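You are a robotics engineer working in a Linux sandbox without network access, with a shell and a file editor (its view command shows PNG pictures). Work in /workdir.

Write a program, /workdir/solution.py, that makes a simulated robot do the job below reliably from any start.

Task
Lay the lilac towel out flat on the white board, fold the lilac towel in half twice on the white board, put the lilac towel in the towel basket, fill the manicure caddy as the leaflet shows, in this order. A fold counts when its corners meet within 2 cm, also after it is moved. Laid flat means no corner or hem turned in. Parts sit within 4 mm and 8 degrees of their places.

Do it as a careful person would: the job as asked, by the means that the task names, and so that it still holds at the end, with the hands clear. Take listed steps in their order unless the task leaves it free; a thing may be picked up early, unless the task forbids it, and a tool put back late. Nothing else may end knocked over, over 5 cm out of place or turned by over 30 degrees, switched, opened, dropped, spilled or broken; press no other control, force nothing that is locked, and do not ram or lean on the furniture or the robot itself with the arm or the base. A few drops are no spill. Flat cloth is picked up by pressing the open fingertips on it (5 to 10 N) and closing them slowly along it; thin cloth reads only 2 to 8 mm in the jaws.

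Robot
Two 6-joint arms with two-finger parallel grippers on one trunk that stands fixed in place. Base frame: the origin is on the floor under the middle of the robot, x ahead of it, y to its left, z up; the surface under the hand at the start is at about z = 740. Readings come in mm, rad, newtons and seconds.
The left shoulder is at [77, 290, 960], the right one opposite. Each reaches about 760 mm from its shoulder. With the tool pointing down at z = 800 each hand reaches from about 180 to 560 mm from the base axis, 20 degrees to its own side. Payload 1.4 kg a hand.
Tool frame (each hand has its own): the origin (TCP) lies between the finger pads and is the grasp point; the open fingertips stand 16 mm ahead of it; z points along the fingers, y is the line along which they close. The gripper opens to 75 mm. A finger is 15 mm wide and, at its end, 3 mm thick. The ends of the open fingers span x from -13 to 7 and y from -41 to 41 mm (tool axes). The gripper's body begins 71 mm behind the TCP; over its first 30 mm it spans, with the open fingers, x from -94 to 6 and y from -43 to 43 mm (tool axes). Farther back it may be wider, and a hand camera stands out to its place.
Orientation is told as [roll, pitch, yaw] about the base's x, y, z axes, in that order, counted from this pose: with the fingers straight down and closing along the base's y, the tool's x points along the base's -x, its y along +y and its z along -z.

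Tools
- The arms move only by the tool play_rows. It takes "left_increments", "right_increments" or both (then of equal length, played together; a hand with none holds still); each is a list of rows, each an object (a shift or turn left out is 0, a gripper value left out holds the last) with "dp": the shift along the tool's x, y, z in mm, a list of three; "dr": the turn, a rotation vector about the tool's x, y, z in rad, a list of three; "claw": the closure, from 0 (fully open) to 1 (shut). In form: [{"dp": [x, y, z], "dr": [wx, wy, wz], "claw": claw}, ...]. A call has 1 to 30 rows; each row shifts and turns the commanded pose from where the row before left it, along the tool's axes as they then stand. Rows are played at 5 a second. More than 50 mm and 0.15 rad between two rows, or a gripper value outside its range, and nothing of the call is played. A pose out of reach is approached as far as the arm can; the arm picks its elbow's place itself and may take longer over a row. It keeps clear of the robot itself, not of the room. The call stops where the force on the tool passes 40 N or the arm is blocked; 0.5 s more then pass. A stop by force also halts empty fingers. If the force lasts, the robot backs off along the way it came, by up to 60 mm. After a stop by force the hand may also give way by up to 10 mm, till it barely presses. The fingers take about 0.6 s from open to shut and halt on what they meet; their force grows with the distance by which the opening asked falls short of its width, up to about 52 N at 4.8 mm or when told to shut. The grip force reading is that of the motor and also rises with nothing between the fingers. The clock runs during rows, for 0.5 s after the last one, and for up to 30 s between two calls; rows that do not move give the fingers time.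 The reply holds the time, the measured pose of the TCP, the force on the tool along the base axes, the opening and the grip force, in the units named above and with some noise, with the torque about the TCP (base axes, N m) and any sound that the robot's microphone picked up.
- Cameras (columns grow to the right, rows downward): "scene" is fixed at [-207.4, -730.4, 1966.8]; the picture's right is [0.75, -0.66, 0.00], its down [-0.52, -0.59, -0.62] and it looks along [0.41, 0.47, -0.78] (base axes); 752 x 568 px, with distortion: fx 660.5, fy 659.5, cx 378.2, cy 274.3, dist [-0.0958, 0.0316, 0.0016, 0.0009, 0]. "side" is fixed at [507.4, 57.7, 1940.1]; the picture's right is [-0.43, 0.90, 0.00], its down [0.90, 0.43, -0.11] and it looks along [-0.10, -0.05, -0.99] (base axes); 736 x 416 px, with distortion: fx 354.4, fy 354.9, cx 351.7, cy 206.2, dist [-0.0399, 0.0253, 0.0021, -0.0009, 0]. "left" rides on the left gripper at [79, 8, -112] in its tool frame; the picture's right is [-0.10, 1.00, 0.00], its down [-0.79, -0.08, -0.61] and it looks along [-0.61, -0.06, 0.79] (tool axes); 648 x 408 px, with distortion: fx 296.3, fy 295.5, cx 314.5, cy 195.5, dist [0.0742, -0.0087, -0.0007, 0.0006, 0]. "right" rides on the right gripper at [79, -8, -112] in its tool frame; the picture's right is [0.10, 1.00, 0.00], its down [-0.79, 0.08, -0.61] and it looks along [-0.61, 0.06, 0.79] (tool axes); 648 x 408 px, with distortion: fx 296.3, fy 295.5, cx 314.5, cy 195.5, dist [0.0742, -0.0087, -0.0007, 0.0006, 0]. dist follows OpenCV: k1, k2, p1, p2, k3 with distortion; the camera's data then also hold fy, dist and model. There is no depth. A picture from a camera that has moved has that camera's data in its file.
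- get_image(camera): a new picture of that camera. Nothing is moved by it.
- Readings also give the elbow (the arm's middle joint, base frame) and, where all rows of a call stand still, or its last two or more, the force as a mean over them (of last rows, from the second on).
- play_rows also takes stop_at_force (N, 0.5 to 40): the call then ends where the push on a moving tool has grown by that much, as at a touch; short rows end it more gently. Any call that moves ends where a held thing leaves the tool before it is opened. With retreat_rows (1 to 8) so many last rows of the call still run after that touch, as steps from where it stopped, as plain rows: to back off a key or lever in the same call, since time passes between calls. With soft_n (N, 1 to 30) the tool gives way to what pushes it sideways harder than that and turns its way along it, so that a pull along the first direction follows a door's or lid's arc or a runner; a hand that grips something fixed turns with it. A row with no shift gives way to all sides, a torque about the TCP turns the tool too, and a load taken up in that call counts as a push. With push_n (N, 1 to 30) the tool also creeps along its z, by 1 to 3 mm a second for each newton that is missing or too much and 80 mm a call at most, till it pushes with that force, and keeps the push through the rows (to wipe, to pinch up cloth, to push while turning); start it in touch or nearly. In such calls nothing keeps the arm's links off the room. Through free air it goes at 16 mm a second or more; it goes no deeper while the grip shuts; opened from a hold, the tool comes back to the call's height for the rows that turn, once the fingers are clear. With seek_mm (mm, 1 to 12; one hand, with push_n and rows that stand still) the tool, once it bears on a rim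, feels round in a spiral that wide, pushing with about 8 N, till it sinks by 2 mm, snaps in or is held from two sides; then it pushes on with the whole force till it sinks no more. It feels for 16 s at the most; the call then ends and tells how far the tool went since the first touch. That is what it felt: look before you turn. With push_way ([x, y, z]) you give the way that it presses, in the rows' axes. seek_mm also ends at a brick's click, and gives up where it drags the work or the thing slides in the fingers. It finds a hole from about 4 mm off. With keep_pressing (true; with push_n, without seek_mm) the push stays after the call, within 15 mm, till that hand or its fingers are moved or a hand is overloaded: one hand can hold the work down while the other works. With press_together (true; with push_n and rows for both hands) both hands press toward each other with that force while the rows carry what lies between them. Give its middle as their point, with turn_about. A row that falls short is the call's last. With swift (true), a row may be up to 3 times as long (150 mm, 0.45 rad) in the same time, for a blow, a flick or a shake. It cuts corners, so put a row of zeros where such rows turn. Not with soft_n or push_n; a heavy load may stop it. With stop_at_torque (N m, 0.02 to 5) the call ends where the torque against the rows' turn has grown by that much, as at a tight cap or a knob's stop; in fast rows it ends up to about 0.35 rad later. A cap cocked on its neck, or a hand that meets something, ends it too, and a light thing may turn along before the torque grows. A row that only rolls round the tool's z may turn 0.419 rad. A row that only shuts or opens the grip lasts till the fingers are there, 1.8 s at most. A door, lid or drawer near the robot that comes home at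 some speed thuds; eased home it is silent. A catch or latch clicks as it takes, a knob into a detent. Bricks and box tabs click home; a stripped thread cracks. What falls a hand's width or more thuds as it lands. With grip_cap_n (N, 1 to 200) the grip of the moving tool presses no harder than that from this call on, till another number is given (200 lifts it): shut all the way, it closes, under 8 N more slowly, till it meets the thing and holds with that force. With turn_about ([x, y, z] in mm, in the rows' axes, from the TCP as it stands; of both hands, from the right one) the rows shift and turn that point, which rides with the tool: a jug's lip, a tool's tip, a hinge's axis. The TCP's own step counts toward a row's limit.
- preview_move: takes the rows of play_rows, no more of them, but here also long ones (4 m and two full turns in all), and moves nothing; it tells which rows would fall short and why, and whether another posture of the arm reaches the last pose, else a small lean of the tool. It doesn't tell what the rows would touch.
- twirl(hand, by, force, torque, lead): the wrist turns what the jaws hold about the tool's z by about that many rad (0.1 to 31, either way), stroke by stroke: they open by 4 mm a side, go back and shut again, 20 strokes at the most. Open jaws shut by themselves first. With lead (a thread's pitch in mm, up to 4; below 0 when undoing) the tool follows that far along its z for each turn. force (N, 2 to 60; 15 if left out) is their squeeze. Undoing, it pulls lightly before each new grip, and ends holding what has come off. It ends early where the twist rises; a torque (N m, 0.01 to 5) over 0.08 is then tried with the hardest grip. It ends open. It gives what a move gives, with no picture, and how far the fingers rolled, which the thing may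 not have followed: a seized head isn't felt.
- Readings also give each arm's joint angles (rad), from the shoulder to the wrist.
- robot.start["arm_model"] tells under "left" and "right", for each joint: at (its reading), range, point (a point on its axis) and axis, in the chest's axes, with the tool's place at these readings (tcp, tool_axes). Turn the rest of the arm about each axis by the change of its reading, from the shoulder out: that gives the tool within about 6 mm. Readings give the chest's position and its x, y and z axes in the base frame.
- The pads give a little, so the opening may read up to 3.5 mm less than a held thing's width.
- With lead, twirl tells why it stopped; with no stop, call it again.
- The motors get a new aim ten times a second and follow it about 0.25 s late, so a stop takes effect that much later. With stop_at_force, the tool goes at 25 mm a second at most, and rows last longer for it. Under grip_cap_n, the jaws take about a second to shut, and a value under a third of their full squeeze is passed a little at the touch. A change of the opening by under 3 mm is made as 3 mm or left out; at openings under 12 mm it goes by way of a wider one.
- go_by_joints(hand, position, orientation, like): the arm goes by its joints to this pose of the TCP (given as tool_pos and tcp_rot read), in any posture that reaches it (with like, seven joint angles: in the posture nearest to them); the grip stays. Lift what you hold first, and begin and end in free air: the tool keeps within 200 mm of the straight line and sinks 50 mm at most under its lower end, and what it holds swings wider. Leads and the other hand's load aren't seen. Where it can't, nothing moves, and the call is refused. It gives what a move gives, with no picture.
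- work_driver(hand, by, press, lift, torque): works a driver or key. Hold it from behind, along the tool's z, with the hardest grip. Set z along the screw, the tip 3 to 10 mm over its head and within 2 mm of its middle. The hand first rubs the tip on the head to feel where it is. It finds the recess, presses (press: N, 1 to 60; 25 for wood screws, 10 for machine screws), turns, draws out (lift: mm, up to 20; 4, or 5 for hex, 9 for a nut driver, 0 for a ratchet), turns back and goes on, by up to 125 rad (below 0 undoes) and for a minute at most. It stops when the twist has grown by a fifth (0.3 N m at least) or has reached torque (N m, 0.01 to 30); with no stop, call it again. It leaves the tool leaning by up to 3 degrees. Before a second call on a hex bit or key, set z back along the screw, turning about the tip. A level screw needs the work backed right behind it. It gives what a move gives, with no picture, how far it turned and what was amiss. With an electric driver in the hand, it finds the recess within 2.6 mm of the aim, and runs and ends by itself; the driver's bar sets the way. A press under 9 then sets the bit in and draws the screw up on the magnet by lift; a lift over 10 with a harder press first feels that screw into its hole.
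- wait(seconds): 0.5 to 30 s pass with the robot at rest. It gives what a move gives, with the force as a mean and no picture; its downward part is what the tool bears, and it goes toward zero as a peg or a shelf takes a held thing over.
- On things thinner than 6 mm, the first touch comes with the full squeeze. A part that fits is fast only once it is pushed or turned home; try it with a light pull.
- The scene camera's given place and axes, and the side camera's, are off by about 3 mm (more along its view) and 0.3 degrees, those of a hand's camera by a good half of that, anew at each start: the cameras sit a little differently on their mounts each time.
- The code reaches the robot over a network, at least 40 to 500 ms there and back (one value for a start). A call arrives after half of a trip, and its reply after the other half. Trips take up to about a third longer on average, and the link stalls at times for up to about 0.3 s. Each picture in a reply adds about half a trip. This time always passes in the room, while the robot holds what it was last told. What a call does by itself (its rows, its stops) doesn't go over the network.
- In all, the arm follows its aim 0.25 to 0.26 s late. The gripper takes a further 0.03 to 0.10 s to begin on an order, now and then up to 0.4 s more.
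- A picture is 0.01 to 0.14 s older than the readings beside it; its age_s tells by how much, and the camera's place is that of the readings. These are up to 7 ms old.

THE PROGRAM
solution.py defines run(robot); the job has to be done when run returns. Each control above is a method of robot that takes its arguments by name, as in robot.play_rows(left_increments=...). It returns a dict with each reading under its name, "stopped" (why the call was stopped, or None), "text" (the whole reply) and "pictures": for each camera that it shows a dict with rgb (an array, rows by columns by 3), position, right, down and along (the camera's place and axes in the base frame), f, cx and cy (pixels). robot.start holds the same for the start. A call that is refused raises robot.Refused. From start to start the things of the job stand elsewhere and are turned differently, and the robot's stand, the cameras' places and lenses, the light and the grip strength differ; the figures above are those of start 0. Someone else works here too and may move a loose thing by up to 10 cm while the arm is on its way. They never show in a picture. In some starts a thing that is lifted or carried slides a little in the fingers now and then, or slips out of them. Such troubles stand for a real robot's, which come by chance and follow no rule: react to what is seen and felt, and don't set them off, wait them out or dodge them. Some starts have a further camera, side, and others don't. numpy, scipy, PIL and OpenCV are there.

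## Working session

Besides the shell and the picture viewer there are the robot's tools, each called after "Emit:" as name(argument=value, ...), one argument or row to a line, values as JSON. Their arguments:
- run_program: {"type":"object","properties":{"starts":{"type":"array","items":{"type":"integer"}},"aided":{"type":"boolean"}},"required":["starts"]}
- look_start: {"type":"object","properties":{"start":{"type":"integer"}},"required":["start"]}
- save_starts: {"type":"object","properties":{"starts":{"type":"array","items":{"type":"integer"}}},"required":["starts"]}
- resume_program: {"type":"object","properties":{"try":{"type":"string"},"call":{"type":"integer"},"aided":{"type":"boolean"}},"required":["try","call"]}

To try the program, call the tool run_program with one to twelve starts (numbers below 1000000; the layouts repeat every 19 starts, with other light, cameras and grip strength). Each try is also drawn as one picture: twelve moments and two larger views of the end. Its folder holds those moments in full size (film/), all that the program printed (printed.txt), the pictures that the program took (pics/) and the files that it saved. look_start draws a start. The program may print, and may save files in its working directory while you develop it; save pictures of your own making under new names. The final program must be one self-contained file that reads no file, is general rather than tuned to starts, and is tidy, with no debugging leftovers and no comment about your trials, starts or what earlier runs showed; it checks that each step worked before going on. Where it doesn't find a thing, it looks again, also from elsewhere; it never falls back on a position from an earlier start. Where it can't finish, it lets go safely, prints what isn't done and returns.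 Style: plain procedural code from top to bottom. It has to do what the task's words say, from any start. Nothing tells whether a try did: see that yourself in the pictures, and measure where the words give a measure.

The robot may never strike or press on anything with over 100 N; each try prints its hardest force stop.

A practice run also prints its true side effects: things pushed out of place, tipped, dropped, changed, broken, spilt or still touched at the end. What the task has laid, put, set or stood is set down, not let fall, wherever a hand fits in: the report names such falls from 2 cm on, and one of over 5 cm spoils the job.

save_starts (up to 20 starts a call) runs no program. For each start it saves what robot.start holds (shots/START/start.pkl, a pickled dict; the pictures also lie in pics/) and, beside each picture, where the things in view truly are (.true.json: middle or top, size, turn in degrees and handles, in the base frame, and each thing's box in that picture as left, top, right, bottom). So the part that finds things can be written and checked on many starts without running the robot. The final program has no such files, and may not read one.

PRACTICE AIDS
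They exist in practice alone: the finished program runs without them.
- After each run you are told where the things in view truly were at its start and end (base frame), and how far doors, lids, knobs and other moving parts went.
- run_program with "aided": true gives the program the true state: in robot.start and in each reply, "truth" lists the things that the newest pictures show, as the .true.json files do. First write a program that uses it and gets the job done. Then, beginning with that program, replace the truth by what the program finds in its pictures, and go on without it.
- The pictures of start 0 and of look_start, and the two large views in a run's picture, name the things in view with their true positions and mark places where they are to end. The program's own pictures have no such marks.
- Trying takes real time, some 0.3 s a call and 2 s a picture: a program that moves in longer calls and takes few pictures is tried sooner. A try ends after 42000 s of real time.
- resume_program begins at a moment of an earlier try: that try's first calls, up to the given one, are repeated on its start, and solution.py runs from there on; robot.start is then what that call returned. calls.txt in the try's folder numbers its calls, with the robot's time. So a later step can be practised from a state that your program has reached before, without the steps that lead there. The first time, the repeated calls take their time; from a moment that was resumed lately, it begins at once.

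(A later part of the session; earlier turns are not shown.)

View /workdir/v/m1.png

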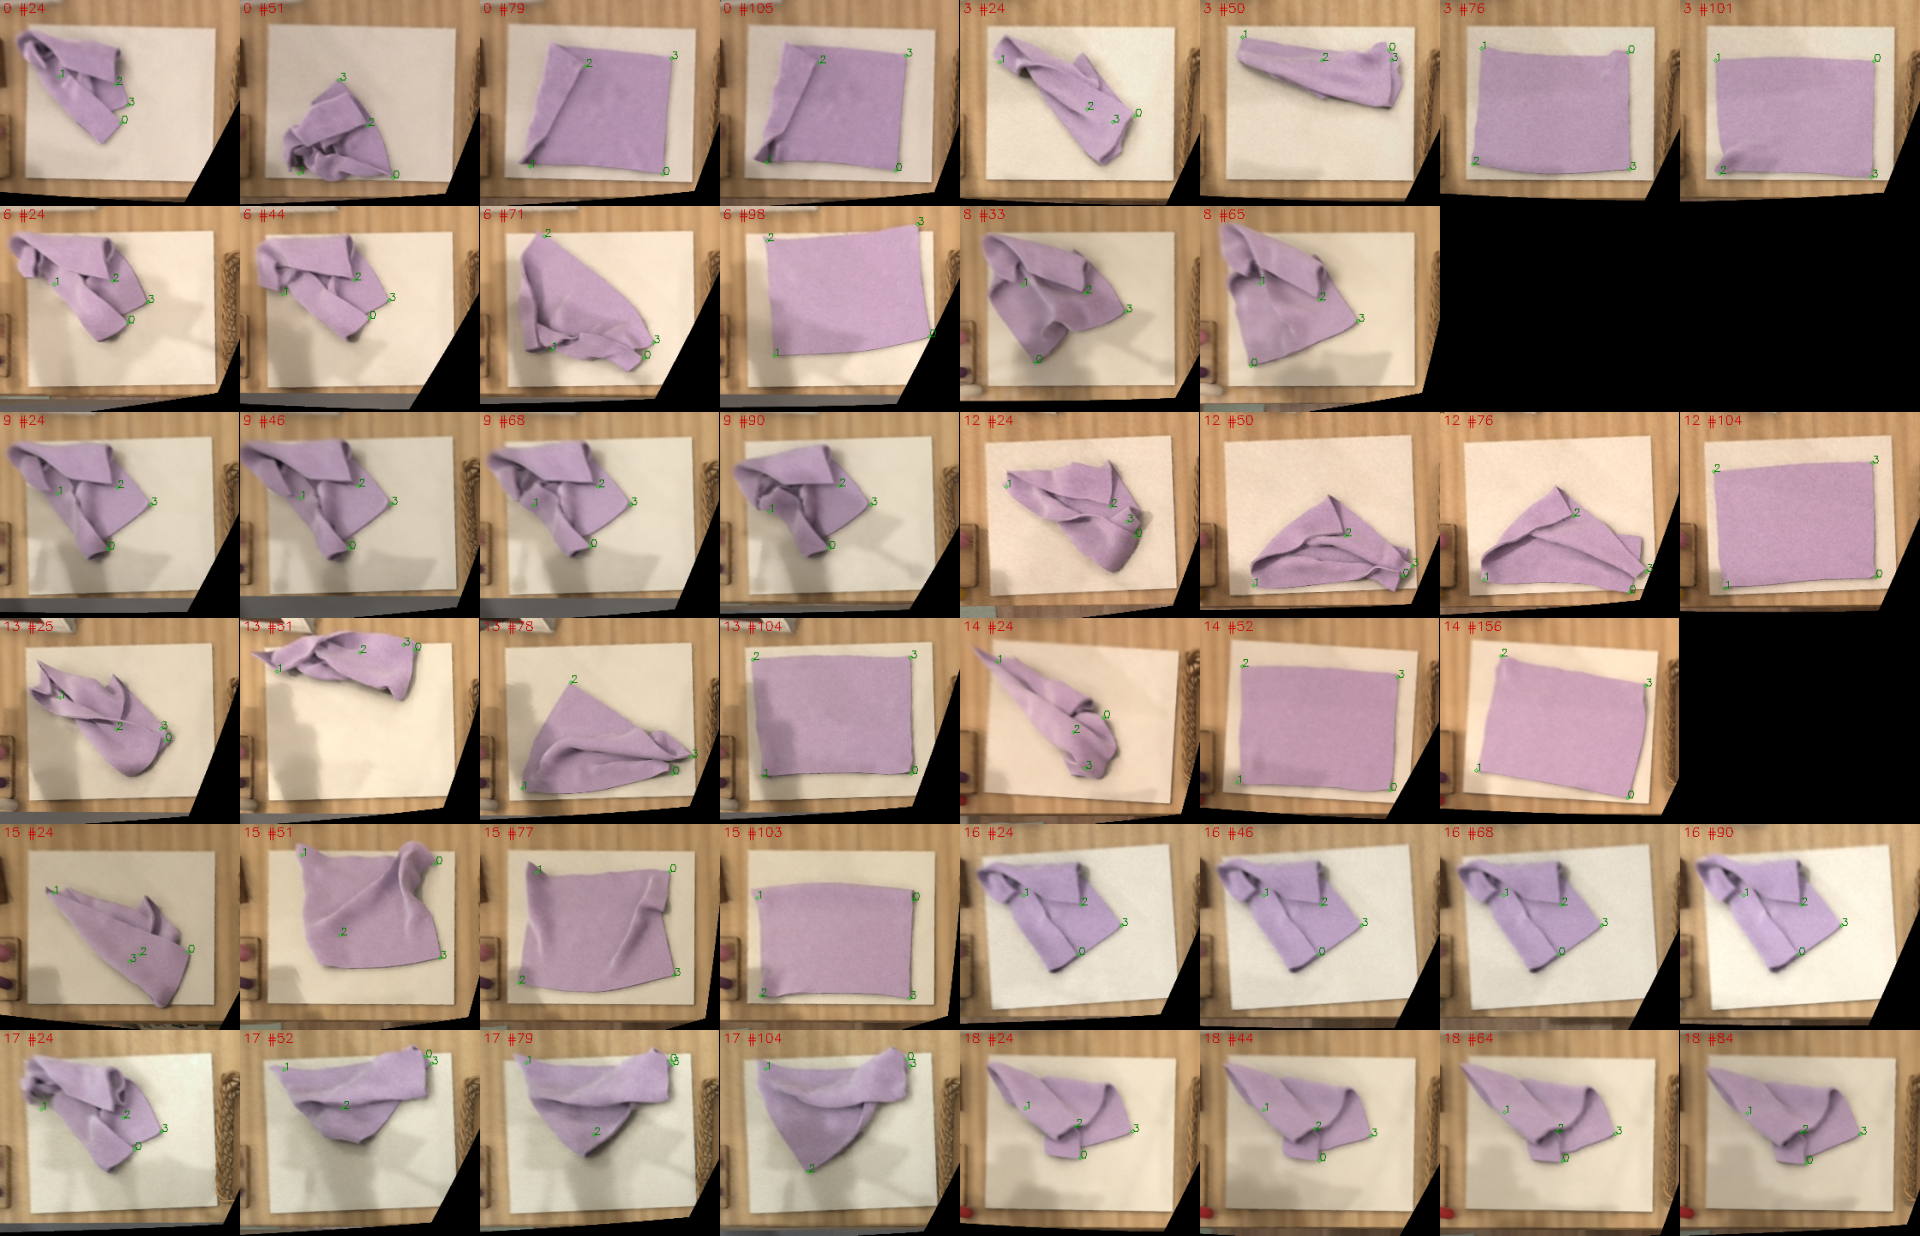

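```bash
cd /workdir; ls; wc -l src/*.py dev/*.py; cat src/10_head.py src/20_kin.py
```

```text
__pycache__
dev
pics
runs
shots
solution.py
src
start0
v
    26 src/10_head.py
   110 src/20_kin.py
   288 src/30_cam.py
   263 src/40_move.py
    15 src/90_run.py
     8 dev/build.py
    41 dev/cam.py
   702 dev/core.py
    23 dev/drag.py
    53 dev/e1.py
   131 dev/e2.py
    32 dev/exp.py
    39 dev/fake.py
    35 dev/kin.py
    34 dev/load.py
    14 dev/mont.py
    79 dev/rig.py
    12 dev/states.py
    14 dev/summ.py
    14 dev/t1.py
    19 dev/t10.py
    12 dev/t11.py
     5 dev/t2.py
    48 dev/t3.py
    27 dev/t4.py
    20 dev/t5.py
    21 dev/t6.py
     8 dev/t7.py
    29 dev/t8.py
     6 dev/t9.py
  2128 total
"""Flatten, fold and put away the lilac towel, then fill the manicure caddy.

Lengths are in mm, angles in rad, places in the base frame. The hand cameras do the seeing. The white
board and the caddy have known shapes, so every picture of them also corrects the arms' readings.
"""
from types import SimpleNamespace

import cv2
import numpy as np
from scipy import ndimage
from scipy.spatial.transform import Rotation

HANDS = ("left", "right")
SIDE = {"left": 1.0, "right": -1.0}
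OTHER = {"left": "right", "right": "left"}
UP = np.array([0.0, 0.0, 1.0])

TABLE_Z = 740.0
BOARD_Z = 745.0
BOARD_SIZE = np.array([360.0, 440.0])


class GiveUp(Exception):
    """A step cannot be finished."""


# ---------------------------------------------------------------- geometry and the arms' kinematics

UPPER_ARM, FOREARM, FOREARM_BEND, WRIST_LINK = 264.0, 252.2, 0.2397, 74.0
TOOL_OFFSET = np.array([44.0, 0.0, 166.3])
JOINT_LOW = np.array([-2.5, -1.0, 0.50, -1.45, -1.45, -1.98])
JOINT_HIGH = np.array([2.5, 2.0, 2.90, 1.48, 1.45, 1.98])
JOINT_STIFFNESS = np.array([80.0, 80.0, 80.0, 10.0, 10.0, 10.0])
JOINT_DRAG = np.radians([0.2, 0.85, 0.5, 0.6, 0.4, 0.3])
FINGERTIP = np.array([4.0, 0.0, 16.0])


def unit(v):
    v = np.asarray(v, float)
    return v / (np.linalg.norm(v, axis=-1, keepdims=True) + 1e-12)


def norm(v):
    return np.linalg.norm(v, axis=-1)


def wrap(angle):
    return (angle + np.pi) % (2 * np.pi) - np.pi


def heading(angle):
    return np.stack([np.cos(angle), np.sin(angle)], -1)


def bearing(v):
    return np.arctan2(v[..., 1], v[..., 0])


def at_height(xy, z):
    xy = np.asarray(xy, float)[..., :2]
    return np.concatenate([xy, np.broadcast_to(np.asarray(z, float), xy.shape[:-1])[..., None]], -1)


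def turn(axis, angle):
    """Rotation matrices about the x, y or z axis (0, 1, 2)."""
    angle = np.asarray(angle, float)
    i, j = (axis + 1) % 3, (axis + 2) % 3
    m = np.zeros(angle.shape + (3, 3))
    m[..., axis, axis] = 1
    m[..., i, i] = m[..., j, j] = np.cos(angle)
    m[..., j, i] = np.sin(angle)
    m[..., i, j] = -m[..., j, i]
    return m


def rot_of(vector):
    return cv2.Rodrigues(np.asarray(vector, float))[0]


def vec_of(matrix):
    return Rotation.from_matrix(matrix).as_rotvec()


def tool_axes(yaw, pitch):
    """Fingers down and closing level, leaning forward by pitch, facing the way yaw."""
    return turn(2, yaw) @ turn(1, np.pi - np.asarray(pitch, float))


def arm_base(hand):
    return np.array([60.0, 300.0 * SIDE[hand], 960.0])


def azimuth(hand, place):
    return bearing(np.asarray(place)[..., :2] - arm_base(hand)[:2])


def chain(hand, q):
    """The tool's place and axes, and a point on and the direction of each joint's axis."""
    plane = turn(2, q[0])
    tilt = np.cumsum(q[1:4])
    shoulder = arm_base(hand) + 20.0 * plane[:, 0]
    elbow = shoulder + UPPER_ARM * plane @ turn(1, tilt[0])[:, 2]
    wrist = elbow + FOREARM * plane @ turn(1, tilt[1] - FOREARM_BEND)[:, 2]
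    link = plane @ turn(1, tilt[2])
    cross = wrist + WRIST_LINK * link[:, 2]
    axes = link @ turn(0, q[4]) @ turn(2, q[5])
    points = np.array([arm_base(hand), shoulder, elbow, wrist, cross, cross])
    ways = np.array([UP, plane[:, 1], plane[:, 1], plane[:, 1], link[:, 0], axes[:, 2]])
    return cross + axes @ TOOL_OFFSET, axes, points, ways


def joints_for(hand, place, axes):
    """Joint angles for tool poses; a pose that is too far gives a straight elbow."""
    cross = place - axes @ TOOL_OFFSET - arm_base(hand)
    swing = bearing(cross)
    m = turn(2, -swing) @ axes
    tilt = np.arctan2(m[..., 0, 2], m[..., 2, 2]) % (2 * np.pi)
    out = norm(cross[..., :2]) - 20.0 - WRIST_LINK * np.sin(tilt)
    high = cross[..., 2] - WRIST_LINK * np.cos(tilt)
    bend = np.arccos(np.clip((out ** 2 + high ** 2 - UPPER_ARM ** 2 - FOREARM ** 2) / (2 * UPPER_ARM * FOREARM), -1, 1))
    shoulder = np.arctan2(out, high) - np.arctan2(FOREARM * np.sin(bend), UPPER_ARM + FOREARM * np.cos(bend))
    elbow = bend + FOREARM_BEND
    return np.stack([swing, shoulder, elbow, tilt - shoulder - elbow, -np.arcsin(np.clip(m[..., 1, 2], -1, 1)),
                     np.arctan2(m[..., 1, 0], m[..., 1, 1])], -1)


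def joint_room(q):
    """How far the joints are from their ends; below zero is out of reach."""
    return np.minimum(q - JOINT_LOW, JOINT_HIGH - q).min(-1)


def read_pose(reply, hand):
    axes = Rotation.from_euler("xyz", reply[hand + "_tcp_rot"]).as_matrix() @ tool_axes(0.0, 0.0)
    return np.array(reply[hand + "_tool_pos"], float), axes
```

```bash
cd /workdir; cat src/30_cam.py
```

```text
# ---------------------------------------------------------------- cameras and self-calibration
#
# One Kalman filter holds, for each arm, joint offsets (6), sag of shoulder and elbow (2), a shift of
# its foot (3), the camera's seat (6) and the play that the joints have at present (6), and then
# x, y and yaw of the board and of the caddy.

ARM_SIGMA = np.r_[np.radians([0.7, 1.5, 1.5, 2.5, 1.5, 1.2, 0.5, 0.5]), 7.0, 3.0, 3.0,
                  [1.2] * 3, [0.003] * 3, np.radians([0.15, 0.15, 0.2, 0.3, 0.3, 0.3])]
SLOT = {"left": slice(0, 23), "right": slice(23, 46), "board": slice(46, 49), "caddy": slice(49, 52)}
FINGER_PARTS = (np.array([[8, -1, 17], [-8, -1, 17], [8, 3, 17], [8, 8, -15], [-32, -1, -12], [8, -1, -15]], float),
                np.array([[8, 8, -15], [-32, -1, -12], [8, -1, -15], [7, 27, -52], [7, 28, -70], [-50, -1, -36],
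                          [-50, -1, -70], [-50, 28, -70]], float))
PALM = np.array([[x, y, z] for x in (-20, 8) for y in (-45, 45) for z in (-59, -100)], float)


def true_joints(st, hand, q, belief=None):
    x = (st.belief if belief is None else belief)[SLOT[hand]]
    forearm = np.sin(q[1] + q[2] - FOREARM_BEND)
    sag = np.array([0, x[6] * (np.sin(q[1]) + forearm - 1.5), x[7] * (forearm - 0.9), 0, 0, 0])
    return q + x[:6] + sag + x[17:] * np.exp(-norm(q - st.seen_at[hand]) / 0.8)


def true_pose(st, hand, q, belief=None):
    place, axes = chain(hand, true_joints(st, hand, q, belief))[:2]
    return place + (st.belief if belief is None else belief)[SLOT[hand]][8:11], axes


def joints_to_read(st, hand, place, axes):
    """The joint readings at which the tool truly has this pose."""
    q = joints_for(hand, place - st.belief[SLOT[hand]][8:11], axes)
    middle = q.reshape(-1, 6).mean(0)
    return q - (true_joints(st, hand, middle) - middle)


def seat_camera(st, view, belief=None):
    """The view with its camera where the calibration puts it."""
    x = (st.belief if belief is None else belief)[SLOT[view.name]]
    place, axes = true_pose(st, view.name, view.q, belief)
    own = st.camera[view.name]
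    return SimpleNamespace(**{**vars(view), "place": place + axes @ (own.place + x[11:14]), "tool": place,
                              "tool_axes": axes, "axes": axes @ rot_of(x[14:17]) @ own.axes})


def raw_view(name, picture):
    u, _, vt = np.linalg.svd(np.array([picture["right"], picture["down"], picture["along"]], float).T)
    lens = np.array([[picture["f"], 0, picture["cx"]], [0, picture.get("fy", picture["f"]), picture["cy"]], [0, 0, 1.0]])
    return SimpleNamespace(name=name, rgb=np.asarray(picture["rgb"]), place=np.array(picture["position"], float),
                           axes=u @ vt, lens=lens, dist=np.array(picture.get("dist", np.zeros(5)), float))


def finger_mask(st, hand, width):
    """The part of a hand's picture that its own gripper leaves free."""
    own = st.camera[hand]
    free = np.ones(own.rgb.shape[:2], np.uint8)
    for part in [PALM] + [(part + [0, width / 2, 0]) * [1, side, 1] for part in FINGER_PARTS for side in (-1, 1)]:
        cv2.fillConvexPoly(free, cv2.convexHull(np.int32(project(own, part))), 0)
    return cv2.erode(free, np.ones((7, 7), np.uint8))


def hide_arm(st, view, hand):
    """Leave out of a view what this arm covers."""
    place, axes = pose_now(st, hand)
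    joints = chain(hand, joints_now(st, hand))[2]
    centres, radii = balls(place, axes, st.reply[hand + "_grip_width"])
    centres = np.concatenate([centres] + [np.linspace(joints[i], joints[i + 1], 9) for i in (1, 2, 3)])
    radii = np.r_[radii + 10, np.full(27, 60.0)]
    depths = (centres - view.place) @ view.axes[:, 2]
    for pixel, depth, radius in zip(project(view, centres), depths, radii):
        if depth > radius:
            cv2.circle(view.free, (int(pixel[0]), int(pixel[1])), int(1.15 * view.lens[0, 0] * radius / depth), 0, -1)


def make_view(st, name, picture):
    view = raw_view(name, picture)
    view.soft = cv2.GaussianBlur(view.rgb.astype(np.float32), (0, 0), 0.7) + 3.0
    view.free = np.ones(view.rgb.shape[:2], np.uint8)
    if name in HANDS:
        axes = view.axes @ st.camera[name].axes.T
        view.q = joints_for(name, view.place - axes @ st.camera[name].place, axes)
        view.free = finger_mask(st, name, st.reply[name + "_grip_width"])
        view = seat_camera(st, view)
    for hand in HANDS:
        if hand != name:
            hide_arm(st, view, hand)
    return view


def look(st, name):
    return make_view(st, name, st.robot.get_image(camera=name)["pictures"][name])


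def project(view, points):
    local = (np.asarray(points, float) - view.place) @ view.axes
    depth = np.maximum(local[..., 2], 1.0)
    x, y = local[..., 0] / depth, local[..., 1] / depth
    k1, k2, p1, p2, k3 = view.dist
    r2 = np.minimum(x * x + y * y, 2.2)
    gain = 1 + r2 * (k1 + r2 * (k2 + r2 * k3))
    u = view.lens[0, 0] * (x * gain + 2 * p1 * x * y + p2 * (r2 + 2 * x * x)) + view.lens[0, 2]
    v = view.lens[1, 1] * (y * gain + p1 * (r2 + 2 * y * y) + 2 * p2 * x * y) + view.lens[1, 2]
    return np.clip(np.stack([u, v], -1), -5000, 5000)


def rays(view, pixels):
    pixels = np.asarray(pixels, float)
    flat = cv2.undistortPointsIter(pixels.reshape(-1, 1, 2), view.lens, view.dist, None, None, (3, 20, 1e-7))
    return (at_height(flat.reshape(-1, 2), 1.0) @ view.axes.T).reshape(pixels.shape[:-1] + (3,))


def on_level(view, pixels, z):
    way = rays(view, pixels)
    return view.place + way * ((z - view.place[2]) / way[..., 2])[..., None]


def sample(image, pixels):
    """The image's values at these pixels; zero outside the picture."""
    flat = pixels.reshape(-1, 2).astype(np.float32)
    rows = -(-len(flat) // 1024)
    grid = np.resize(flat, (rows, 1024, 2))
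    values = cv2.remap(image.astype(np.float32), grid[..., 0], grid[..., 1], cv2.INTER_LINEAR)
    return values.reshape((-1,) + image.shape[2:])[:len(flat)].reshape(pixels.shape[:-1] + image.shape[2:])


def in_sight(view, pixels):
    return sample(view.free, pixels) > 0.99


def level_grid(low, high, step, z):
    """Points on a level; the first index runs along x, the second along y."""
    x, y = np.meshgrid(np.arange(low[0], high[0], step), np.arange(low[1], high[1], step), indexing="ij")
    return np.stack([x, y, np.full_like(x, z)], -1)


def placed(pose, points):
    """Points of a thing that stands at pose (x, y, yaw), in the base frame."""
    return np.asarray(points, float) @ turn(2, pose[2]).T + [pose[0], pose[1], 0.0]


def local_to(pose, points):
    return (np.asarray(points, float)[..., :2] - pose[:2]) @ turn(2, pose[2])[:2, :2]


def pose_of(st, thing):
    return st.belief[SLOT[thing]].copy()


def set_pose(st, thing, pose, spread):
    """Take a thing's pose as newly found, to within spread."""
    slot = SLOT[thing]
    st.belief[slot] = pose
    st.doubt[slot, :] = st.doubt[:, slot] = 0
    st.doubt[slot, slot] = np.diag(np.array([spread, spread, spread / 200]) ** 2)


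def loosen(st, thing, spread):
    st.doubt[SLOT[thing], SLOT[thing]] += np.diag(np.array([spread, spread, spread / 200]) ** 2)


def register(st, view, thing, find_edges, reaches, least):
    """Fit the calibration and the thing's pose to its edges in a hand's picture.

    find_edges(view, pose, reach) gives points of the thing, the pixels where its edges were found within
    reach of them, and the edges' normals. Returns the view as corrected, or None if they do not fit.
    """
    hand = view.name
    play = np.arange(SLOT[hand].stop - 6, SLOT[hand].stop)
    kept = np.ones(len(st.belief))
    kept[play] = 0.8 * np.exp(-norm(view.q - st.seen_at[hand]) / 0.8)
    prior, doubt = st.belief * kept, st.doubt * np.outer(kept, kept)
    doubt[play, play] += ARM_SIGMA[17:] ** 2 * (1 - kept[play] ** 2)
    seen_before, st.seen_at[hand] = st.seen_at[hand], view.q
    used = np.r_[SLOT[hand], SLOT[thing]]
    steps = np.r_[ARM_SIGMA, 1.0, 1.0, 0.005] * 0.01
    belief, trust = prior.copy(), np.linalg.inv(doubt)

    def pixels(guess, points):
        return project(seat_camera(st, view, guess), placed(guess[SLOT[thing]], points))

    for reach in reaches:
        points, found, normals = find_edges(seat_camera(st, view, belief), belief[SLOT[thing]], reach)
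        if len(points) < least:
            st.seen_at[hand] = seen_before
            return None
        now = pixels(belief, points)
        slope = np.zeros((len(points), len(belief)))
        for index, step in zip(used, steps):
            slope[:, index] = ((pixels(belief + step * (np.arange(len(belief)) == index), points) - now) * normals).sum(1) / step
        miss = ((found - now) * normals).sum(1)
        change = np.zeros(len(belief))
        for scale in (reach, reach / 2, reach / 4, reach / 6):
            left = miss - slope @ change
            weight = 1 / (1 + (left / max(scale, 0.6)) ** 2) ** 2 * min(1.0, 25 / len(points)) / 0.5 ** 2
            gained = trust + slope.T @ (slope * weight[:, None])
            change = np.linalg.solve(gained, slope.T @ (weight * miss) + trust @ (prior - belief))
        belief += change
    fits = np.abs(miss - slope @ change) < 1.2
    if fits.sum() < least or fits.mean() < 0.6 or (belief - prior) @ trust @ (belief - prior) > 45:
        st.seen_at[hand] = seen_before
        return None
    st.belief, st.doubt = belief, np.linalg.inv(gained)
    return seat_camera(st, view)


def edge_profiles(view, points, along, outward, reach):
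    """Lines of pixels across a modelled edge, running outward: middles, normals, offsets and pixels."""
    middle = project(view, points)
    way = unit(project(view, points + along) - middle)
    normals = np.stack([-way[:, 1], way[:, 0]], -1)
    normals *= np.sign(((project(view, points + outward) - middle) * normals).sum(1))[:, None]
    offsets = np.arange(-reach - 3, reach + 3.1, 0.5)
    return middle, normals, offsets, middle[:, None] + offsets[None, :, None] * normals[:, None]


def step_offset(profiles, offsets, best, span):
    """Where each profile makes its step, within the window of span samples that starts at best."""
    window = np.take_along_axis(profiles, best[:, None] + np.arange(span + 1), 1)
    share = np.clip((window - window[:, :1]) / (window[:, -1:] - window[:, :1] + 1e-9), 0, 1)
    return offsets[best + span] - 0.5 * (share.sum(1) - 0.5)


# ---------------------------------------------------------------- the white board

def warmth(colours):
    """Low on the board and the towel, high on wood."""
    return np.log((colours[..., 0] + 1e-3) / (colours[..., 2] + 1e-3))


def rectangle(size):
    return np.array([[1, 1], [-1, 1], [-1, -1], [1, -1]]) * np.asarray(size) / 2


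def board_edges(view, pose, reach):
    corners = at_height(rectangle(BOARD_SIZE), BOARD_Z)
    points = np.concatenate([np.linspace(a, b, 70)[1:-1] for a, b in zip(corners, np.roll(corners, -1, 0))])
    along = np.repeat(unit(np.roll(corners, -1, 0) - corners), 68, 0) @ turn(2, pose[2]).T
    middle, normals, offsets, lines = edge_profiles(view, placed(pose, points), along, np.cross(along, UP), reach)
    colours, free = sample(view.soft, lines), in_sight(view, lines)
    warm, blue, span = warmth(colours), colours[..., 2], 12
    rise = warm[:, span:] - warm[:, :-span]
    rise *= free[:, span:] & free[:, :-span] & (blue[:, :-span] > np.maximum(85, 1.15 * blue[:, span:]))
    rise *= (warm[:, :-span] < 0.5) & (colours[:, :-span, 1] > 0.97 * blue[:, :-span]) & (colours[:, span:, 0] > 60)
    best, good = rise.argmax(1), rise.max(1) > 0.25
    offset = step_offset(blue, offsets, best, span)
    return points[good], (middle + offset[:, None] * normals)[good], normals[good]


def best_rectangle(score, grid, size, bands, yaws):
    """The pose of a rectangle that best fits a map. bands: (from, to, weight), by distance outside its outline."""
    step = grid[1, 0, 0] - grid[0, 0, 0]
    half = int((norm(size) / 2 + 30) / step)
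    offsets = level_grid([-half * step] * 2, [(half + 0.5) * step] * 2, step, 0.0)
    best = (-np.inf, None)
    for yaw in yaws:
        outside = (np.abs(local_to(np.array([0, 0, yaw]), offsets)) - np.asarray(size) / 2).max(-1)
        kernel = np.zeros(outside.shape, np.float32)
        for low, high, weight in bands:
            band = (outside >= low) & (outside < high)
            kernel[band] = weight / band.sum()
        fit = cv2.filter2D(score.astype(np.float32), -1, kernel, borderType=cv2.BORDER_CONSTANT)
        cell = np.unravel_index(fit.argmax(), fit.shape)
        best = max(best, (fit[cell], np.r_[grid[cell][:2], yaw]), key=lambda item: item[0])
    return best


def find_board(st, views):
    """Search these views for the board; True if it is there."""
    grid = level_grid((100, -520), (900, 520), 5.0, BOARD_Z)
    votes, count = np.zeros(grid.shape[:2]), np.zeros(grid.shape[:2])
    for view in views:
        pixels = project(view, grid)
        colours, free = sample(view.soft, pixels), in_sight(view, pixels)
        warm, light = warmth(colours), colours[..., 0] > 0.45 * np.percentile(view.soft[..., 0], 97)
        vote = free * light * np.clip((0.47 - warm) / 0.08, -1, 1)
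        votes, count = votes + vote, count + np.abs(vote)
    fit, pose = best_rectangle(votes / np.maximum(count, 1), grid, BOARD_SIZE, ((-35, -5, 1), (5, 30, -1)),
                               np.radians(np.arange(-90, 90, 3)))
    if fit > 0.7:
        set_pose(st, "board", pose, 10.0)
    return fit > 0.7


def look_at_board(st, hand):
    """A picture by this hand, its camera's pose corrected by the board's edges where they show."""
    view = look(st, hand)
    view = register(st, view, "board", board_edges, (28, 12, 5, 3), 40) or view
    return view
```

```bash
cd /workdir; cat src/40_move.py src/90_run.py
```

```text
# ---------------------------------------------------------------- room for the hands

BODY_BALLS = np.array([[79, 0, -112, 30], [45, 0, -110, 22], [-44, 0, -166, 45], [-44, 0, -120, 40]]
                      + [[x, y, -88, 24] for x in (-16, -72) for y in (-32, 0, 32)], float)
FINGER_BALLS = np.array([[-3, 1, 6, 9], [-8, 2, -10, 14], [-14, 3, -28, 20], [-8, 12, -56, 17], [-34, 12, -56, 17]], float)


def balls(place, axes, width, fingers=True):
    """Centres and radii of balls that fill the hand at these poses."""
    parts = [BODY_BALLS] + [(FINGER_BALLS + [0, width / 2, 0, 0]) * [1, side, 1, 1] for side in (-1, 1) if fingers]
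    parts = np.concatenate(parts)
    return place[..., None, :] + parts[:, :3] @ np.swapaxes(axes, -1, -2), parts[:, 3]


def block(pose, size, top, rim=0.0):
    """An upright prism to keep clear of: a rectangle with a rounded rim about it."""
    return SimpleNamespace(pose=np.asarray(pose, float), size=np.asarray(size, float), top=top, rim=rim)


def gap_to(thing, centres, radii):
    beside = norm(np.maximum(np.abs(local_to(thing.pose, centres)) - thing.size / 2, 0)) - thing.rim
    above = centres[..., 2] - thing.top
    return (np.hypot(np.maximum(beside, 0), np.maximum(above, 0)) + np.minimum(np.maximum(beside, above), 0) - radii).min(-1)


def round_the_board(st):
    """Blocks for whatever stands about the board: bottles to its left, the leaflet behind them, the basket."""
    board = pose_of(st, "board")
    far, side = BOARD_SIZE / 2
    return [block([*placed(board, [x, y, 0])[:2], board[2]], size, top)
            for x, y, size, top in ((0, side + 320, (900, 600), 838), (0, -side - 310, (900, 600), 788),
                                    (far + 230, side + 50, (400, 640), 1010))]


def clearance(place, axes, width, things):
    """The smallest gap between the hand and these things, the table and the robot's own stand."""
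    centres, radii = balls(place, axes, width)
    stand = [block([0, 0, 0], (250, 900), 925), block([0, 0, 0], (0, 0), 2000, 70)]
    body, body_radii = balls(place, axes, width, fingers=False)
    gaps = [gap_to(thing, centres, radii) for thing in things + stand] + [(body[..., 2] - body_radii).min(-1) - BOARD_Z]
    return np.min(gaps, 0)


def hands_apart(left, right):
    """The gap between the two hands at these poses."""
    (a, a_radii), (b, b_radii) = balls(*left, 40.0), balls(*right, 40.0)
    return (norm(a[..., :, None, :] - b[..., None, :, :]) - a_radii[:, None] - b_radii).min((-1, -2))


def reachable(st, hand, place, axes):
    return joint_room(joints_to_read(st, hand, place, axes))


# ---------------------------------------------------------------- moving the arms

def joints_now(st, hand):
    return joints_for(hand, *read_pose(st.reply, hand))


def pose_now(st, hand):
    return true_pose(st, hand, joints_now(st, hand))


def claw_for(width):
    return float(np.clip(1 - width / 75.0, 0, 1))


def play(st, aims, widths=None, **options):
    """Play aims in joint space, one a row. widths: for a hand, the openings that it takes along the way."""
    for first in range(0, len(next(iter(aims.values()))), 30):
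        rows = {}
        for hand, path in aims.items():
            place, axes = chain(hand, st.aim[hand])[:2]
            rows[hand + "_increments"] = []
            for index in range(first, min(first + 30, len(path))):
                st.aim[hand] = path[index]
                new_place, new_axes = chain(hand, path[index])[:2]
                row = {"dp": (axes.T @ (new_place - place)).tolist(), "dr": vec_of(axes.T @ new_axes).tolist()}
                if hand in (widths or {}):
                    row["claw"] = claw_for(np.broadcast_to(widths[hand], len(path))[index])
                rows[hand + "_increments"].append(row)
                place, axes = new_place, new_axes
        st.reply = st.robot.play_rows(**rows, **options)
        if st.reply["stopped"] or "out of reach" in st.reply["text"]:
            for hand in aims:
                st.aim[hand], st.adrift[hand] = joints_now(st, hand), True
            return False
    return True


def follow(st, paths, speed=45.0, widths=None, **options):
    """Move along paths in joint space, of equal length; each joint's aim leads it by its drag."""
    aims, effort = {}, 0.0
    for hand, path in paths.items():
        moves = np.diff(np.concatenate([[joints_now(st, hand)], path]), axis=0)
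        led = np.clip(path + JOINT_DRAG * np.tanh(moves * len(path) / 0.01), JOINT_LOW - 0.02, JOINT_HIGH + 0.02)
        aims[hand] = np.concatenate([[st.aim[hand]], led])
        places, axes = zip(*[chain(hand, q)[:2] for q in aims[hand]])
        turns = norm(vec_of(np.swapaxes(axes[:-1], 1, 2) @ np.array(axes[1:])))
        effort = np.maximum(effort, np.maximum(norm(np.diff(places, axis=0)) / speed, turns / 0.13))
    done = np.r_[0, np.cumsum(effort + 1e-6)]
    count = int(np.ceil(done[-1] + min(2.5, done[-1]) + 0.5))
    pace = np.minimum(np.minimum((np.arange(count) + 1) / 2, (count - np.arange(count) - 0.5) / 3.5), 1)
    marks = np.cumsum(pace) * done[-1] / pace.sum()
    return play(st, {hand: np.stack([np.interp(marks, done, joint) for joint in path.T], -1)
                     for hand, path in aims.items()}, widths, **options)


def through(st, hand, poses):
    """A path in joint space on straight lines through true poses, from where the hand is."""
    poses, shares = [pose_now(st, hand)] + list(poses), np.linspace(0, 1, 13)[1:]
    path = []
    for (start, start_axes), (end, end_axes) in zip(poses, poses[1:]):
        swing = vec_of(start_axes.T @ end_axes)
        path += [joints_to_read(st, hand, start + share * (end - start), start_axes @ rot_of(share * swing)) for share in shares]
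    return np.clip(path, JOINT_LOW, JOINT_HIGH)


def go(st, poses, speed=30.0, widths=None, **options):
    """Take hands on straight lines through their lists of poses."""
    return follow(st, {hand: through(st, hand, way) for hand, way in poses.items()}, speed, widths, **options)


def swing_to(st, goals, things, widths=None, speed=45.0):
    """Take hands to poses by their joints, by a higher way where the direct one passes too near these things."""
    paths = {}
    for hand, (place, axes) in goals.items():
        start, end = joints_now(st, hand), np.clip(joints_to_read(st, hand, place, axes), JOINT_LOW, JOINT_HIGH)
        best = (-np.inf, None)
        for rise in (0.0, 0.15, 0.3, 0.5, 0.7):
            shares = np.linspace(0, 1, 25)[1:, None]
            arch = np.minimum(1.6 * np.sin(np.pi * shares), 1) * rise * np.array([0, -1, 0.25, 0.4, 0, 0])
            path = np.clip(start + shares * (end - start) + arch, JOINT_LOW, JOINT_HIGH)
            places, turned = map(np.array, zip(*[true_pose(st, hand, q) for q in path]))
            gaps = np.minimum(clearance(places, turned, 75.0, things), places[:, 2] - 790)
            spare = min((gaps - np.minimum(25, np.linspace(gaps[0], gaps[-1], len(gaps)) - 3)).min(), 0)
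            best = max(best, (spare, path), key=lambda item: item[0])
        paths[hand] = best[1]
    arrived = follow(st, paths, speed, widths)
    for hand in goals:
        if arrived and st.adrift[hand]:
            anchor(st, hand)
    return arrived


def anchor(st, hand):
    """After a stop the commanded pose is only roughly known: set it anew."""
    place, axes = chain(hand, st.aim[hand])[:2]
    angles = Rotation.from_matrix(axes @ tool_axes(0.0, 0.0).T).as_euler("xyz")
    try:
        st.reply = st.robot.go_by_joints(hand=hand, position=place.tolist(), orientation=angles.tolist(),
                                         like=st.reply[hand + "_joint angles"])
        st.adrift[hand] = bool(st.reply["stopped"])
    except st.robot.Refused:
        pass


def settle(st, goals, within=2.0, tries=3):
    """Close in on true poses, joint by joint, against the joints' drag."""
    for _ in range(tries):
        aims = {}
        for hand, (place, axes) in goals.items():
            now, now_axes = pose_now(st, hand)
            if norm(now - place) > within or norm(vec_of(now_axes.T @ axes)) > 0.01 * within:
                q, wanted = joints_now(st, hand), joints_to_read(st, hand, place, axes)
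                way = np.sign(wanted - q) * (np.abs(wanted - q) > 0.0008 * within)
                lead = np.clip(way * (st.aim[hand] - q), 0.6 * JOINT_DRAG, 1.6 * JOINT_DRAG)
                aims[hand] = np.clip(q + 0.8 * (wanted - q) + way * lead, JOINT_LOW - 0.03, JOINT_HIGH + 0.03)
        if not aims:
            return True
        shift_aims(st, aims)
    return all(norm(pose_now(st, hand)[0] - place) <= within for hand, (place, _) in goals.items())


def shift_aims(st, aims, widths=None, rows=3):
    """Bring the aims straight to these joint angles."""
    rows = max(rows, *[int(np.abs(aim - st.aim[hand]).sum() / 0.09) + 1 for hand, aim in aims.items()])
    return play(st, {hand: np.linspace(st.aim[hand], aim, rows + 1)[1:] for hand, aim in aims.items()}, widths)


def tip_pose(tip, axes):
    return tip - axes @ FINGERTIP, axes


def tip_now(st, hand):
    place, axes = pose_now(st, hand)
    return place + axes @ FINGERTIP


def least_costly(st, hand, tip, axes, cost, things, width, room=0.05):
    """Of these axes, the least costly with which the fingertips get to tip: (cost, pose), or (inf, None)."""
    place = tip - axes @ FINGERTIP
    q = joints_to_read(st, hand, place, axes)
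    cost = np.where(joint_room(q) > room, cost + np.maximum(0.85 - q[:, 2], 0), np.inf)
    fit = np.isfinite(cost)
    cost[fit] += np.where(clearance(place[fit], axes[fit], width, things) > 5, 0, np.inf)
    best = cost.argmin()
    return cost[best], (place[best], axes[best]) if np.isfinite(cost[best]) else None


def leaning(st, hand, tip, axes, things, width=5.0):
    """The pose nearest to these axes that has the fingertips at tip, or as near to it as the arm reaches."""
    spin, lean = [grid.ravel() for grid in np.meshgrid(np.arange(-12, 13) * 0.15, np.arange(-10, 29) * 0.05)]
    facing = turn(2, azimuth(hand, tip))
    choices = facing @ turn(1, -lean) @ facing.T @ turn(2, spin) @ axes
    easy = arm_base(hand) + 400 * turn(2, azimuth(hand, pose_of(st, "board")))[:, 0]
    for share in np.linspace(0, 1, 21):
        pose = least_costly(st, hand, tip + share * (easy - tip) * [1, 1, 0], choices, np.abs(lean) + 1.5 * np.abs(spin), things, width)[1]
        if pose is not None:
            return pose
    raise GiveUp("the arm does not get there")


def pressing(hand, q, force):
    """The aim at which an arm that is held at q pushes with this force at its fingertips."""
    place, axes, points, ways = chain(hand, q)
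    torques = np.cross(ways, place + axes @ FINGERTIP - points) @ force / 1000
    return q + torques / JOINT_STIFFNESS + 0.6 * JOINT_DRAG * np.tanh(torques / JOINT_STIFFNESS / JOINT_DRAG)


def set_jaws(st, widths, rows=1):
    """Open or shut the fingers, evenly over so many rows."""
    steps = {hand: np.linspace(st.reply[hand + "_grip_width"], width, rows + 1)[1:] for hand, width in widths.items()}
    tremble = np.array([0, 0, 0, 0, 0, 1e-3]) * ((rows - 1 - np.arange(rows)) % 2)[:, None]
    play(st, {hand: st.aim[hand] + tremble for hand in widths}, steps)


def park(st, hands):
    """Hands high and to the side, out of each other's way and of the cameras'."""
    spots = {hand: (np.array([290.0, 330.0 * SIDE[hand], 990.0]), tool_axes(0.0, 0.25)) for hand in hands}
    swing_to(st, spots, round_the_board(st))


def viewpoint(st, hand, points, things, width=0.0, distance=420.0, unlike=(), slant=1.0):
    """A pose from which this hand's camera sees the points well: steeply, from about that distance."""
    random = np.random.default_rng(0)
    count, middle, own = 30000, points.mean(0), st.camera[hand]
    margin = cv2.erode(finger_mask(st, hand, width), np.ones((25, 25), np.uint8), borderValue=0)
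    sight = unit(np.c_[random.normal(0, 0.6, (count, 2)), np.ones(count)])
    tried = np.c_[middle + sight * distance * random.uniform(0.7, 1.5, (count, 1)), random.uniform(-0.3, 0.9, count),
                  random.normal(0, 0.35, count), random.uniform(-1.8, 1.8, count)]
    for spread in (1.0, 1.0, 0.5, 0.0):
        camera = tried[:, :3]
        axes = tool_axes(azimuth(hand, camera), tried[:, 3]) @ turn(0, tried[:, 4]) @ turn(2, tried[:, 5])
        place = camera - axes @ own.place
        q = joints_to_read(st, hand, place, axes)
        fit = (joint_room(q) > 0.08) & (q[:, 2] > 0.8) & (place[:, 2] > 850)
        fit[fit] = clearance(place[fit], axes[fit], width, things) > 30
        if not fit.any():
            raise GiveUp("no pose to look from")
        place, axes, camera, q, tried = place[fit], axes[fit], camera[fit], q[fit], tried[fit]
        local, away = (points - place[:, None]) @ axes, camera[:, None] - points
        seen = sample(margin, project(own, local)) * ((local - own.place) @ own.axes[:, 2] > 50)
        score = (4 * seen.mean(1) - slant * np.arccos(unit(away)[..., 2]).mean(1)
                 - np.abs(np.log(norm(away).mean(1) / distance)) - 0.1 * norm(q - joints_now(st, hand)))
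        for other in unlike:
            score -= 2.0 * np.exp(-(norm(unit(camera - middle) - unit(other - middle)) / 0.4) ** 2)
        best = tried[np.argsort(-score)[:40]]
        tried = np.repeat(best, 50, 0)
        tried = np.r_[best, tried + spread * random.normal(size=tried.shape) * [30, 30, 30, 0.1, 0.1, 0.2]]
    return place[score.argmax()], axes[score.argmax()]


def start_state(robot):
    start = robot.start
    st = SimpleNamespace(robot=robot, reply=start, camera={}, aim={}, seen_at={}, adrift={hand: False for hand in HANDS})
    st.belief = np.zeros(52)
    st.doubt = np.diag(np.r_[ARM_SIGMA, ARM_SIGMA, [100.0, 100.0, 1.0] * 2] ** 2)
    for hand in HANDS:
        place, axes = read_pose(start, hand)
        view = raw_view(hand, start["pictures"][hand] if hand in start.get("pictures", {})
                        else robot.get_image(camera=hand)["pictures"][hand])
        view.place, view.axes = axes.T @ (view.place - place), axes.T @ view.axes
        st.camera[hand] = view
        st.aim[hand] = st.seen_at[hand] = joints_for(hand, place, axes)
    return st
```

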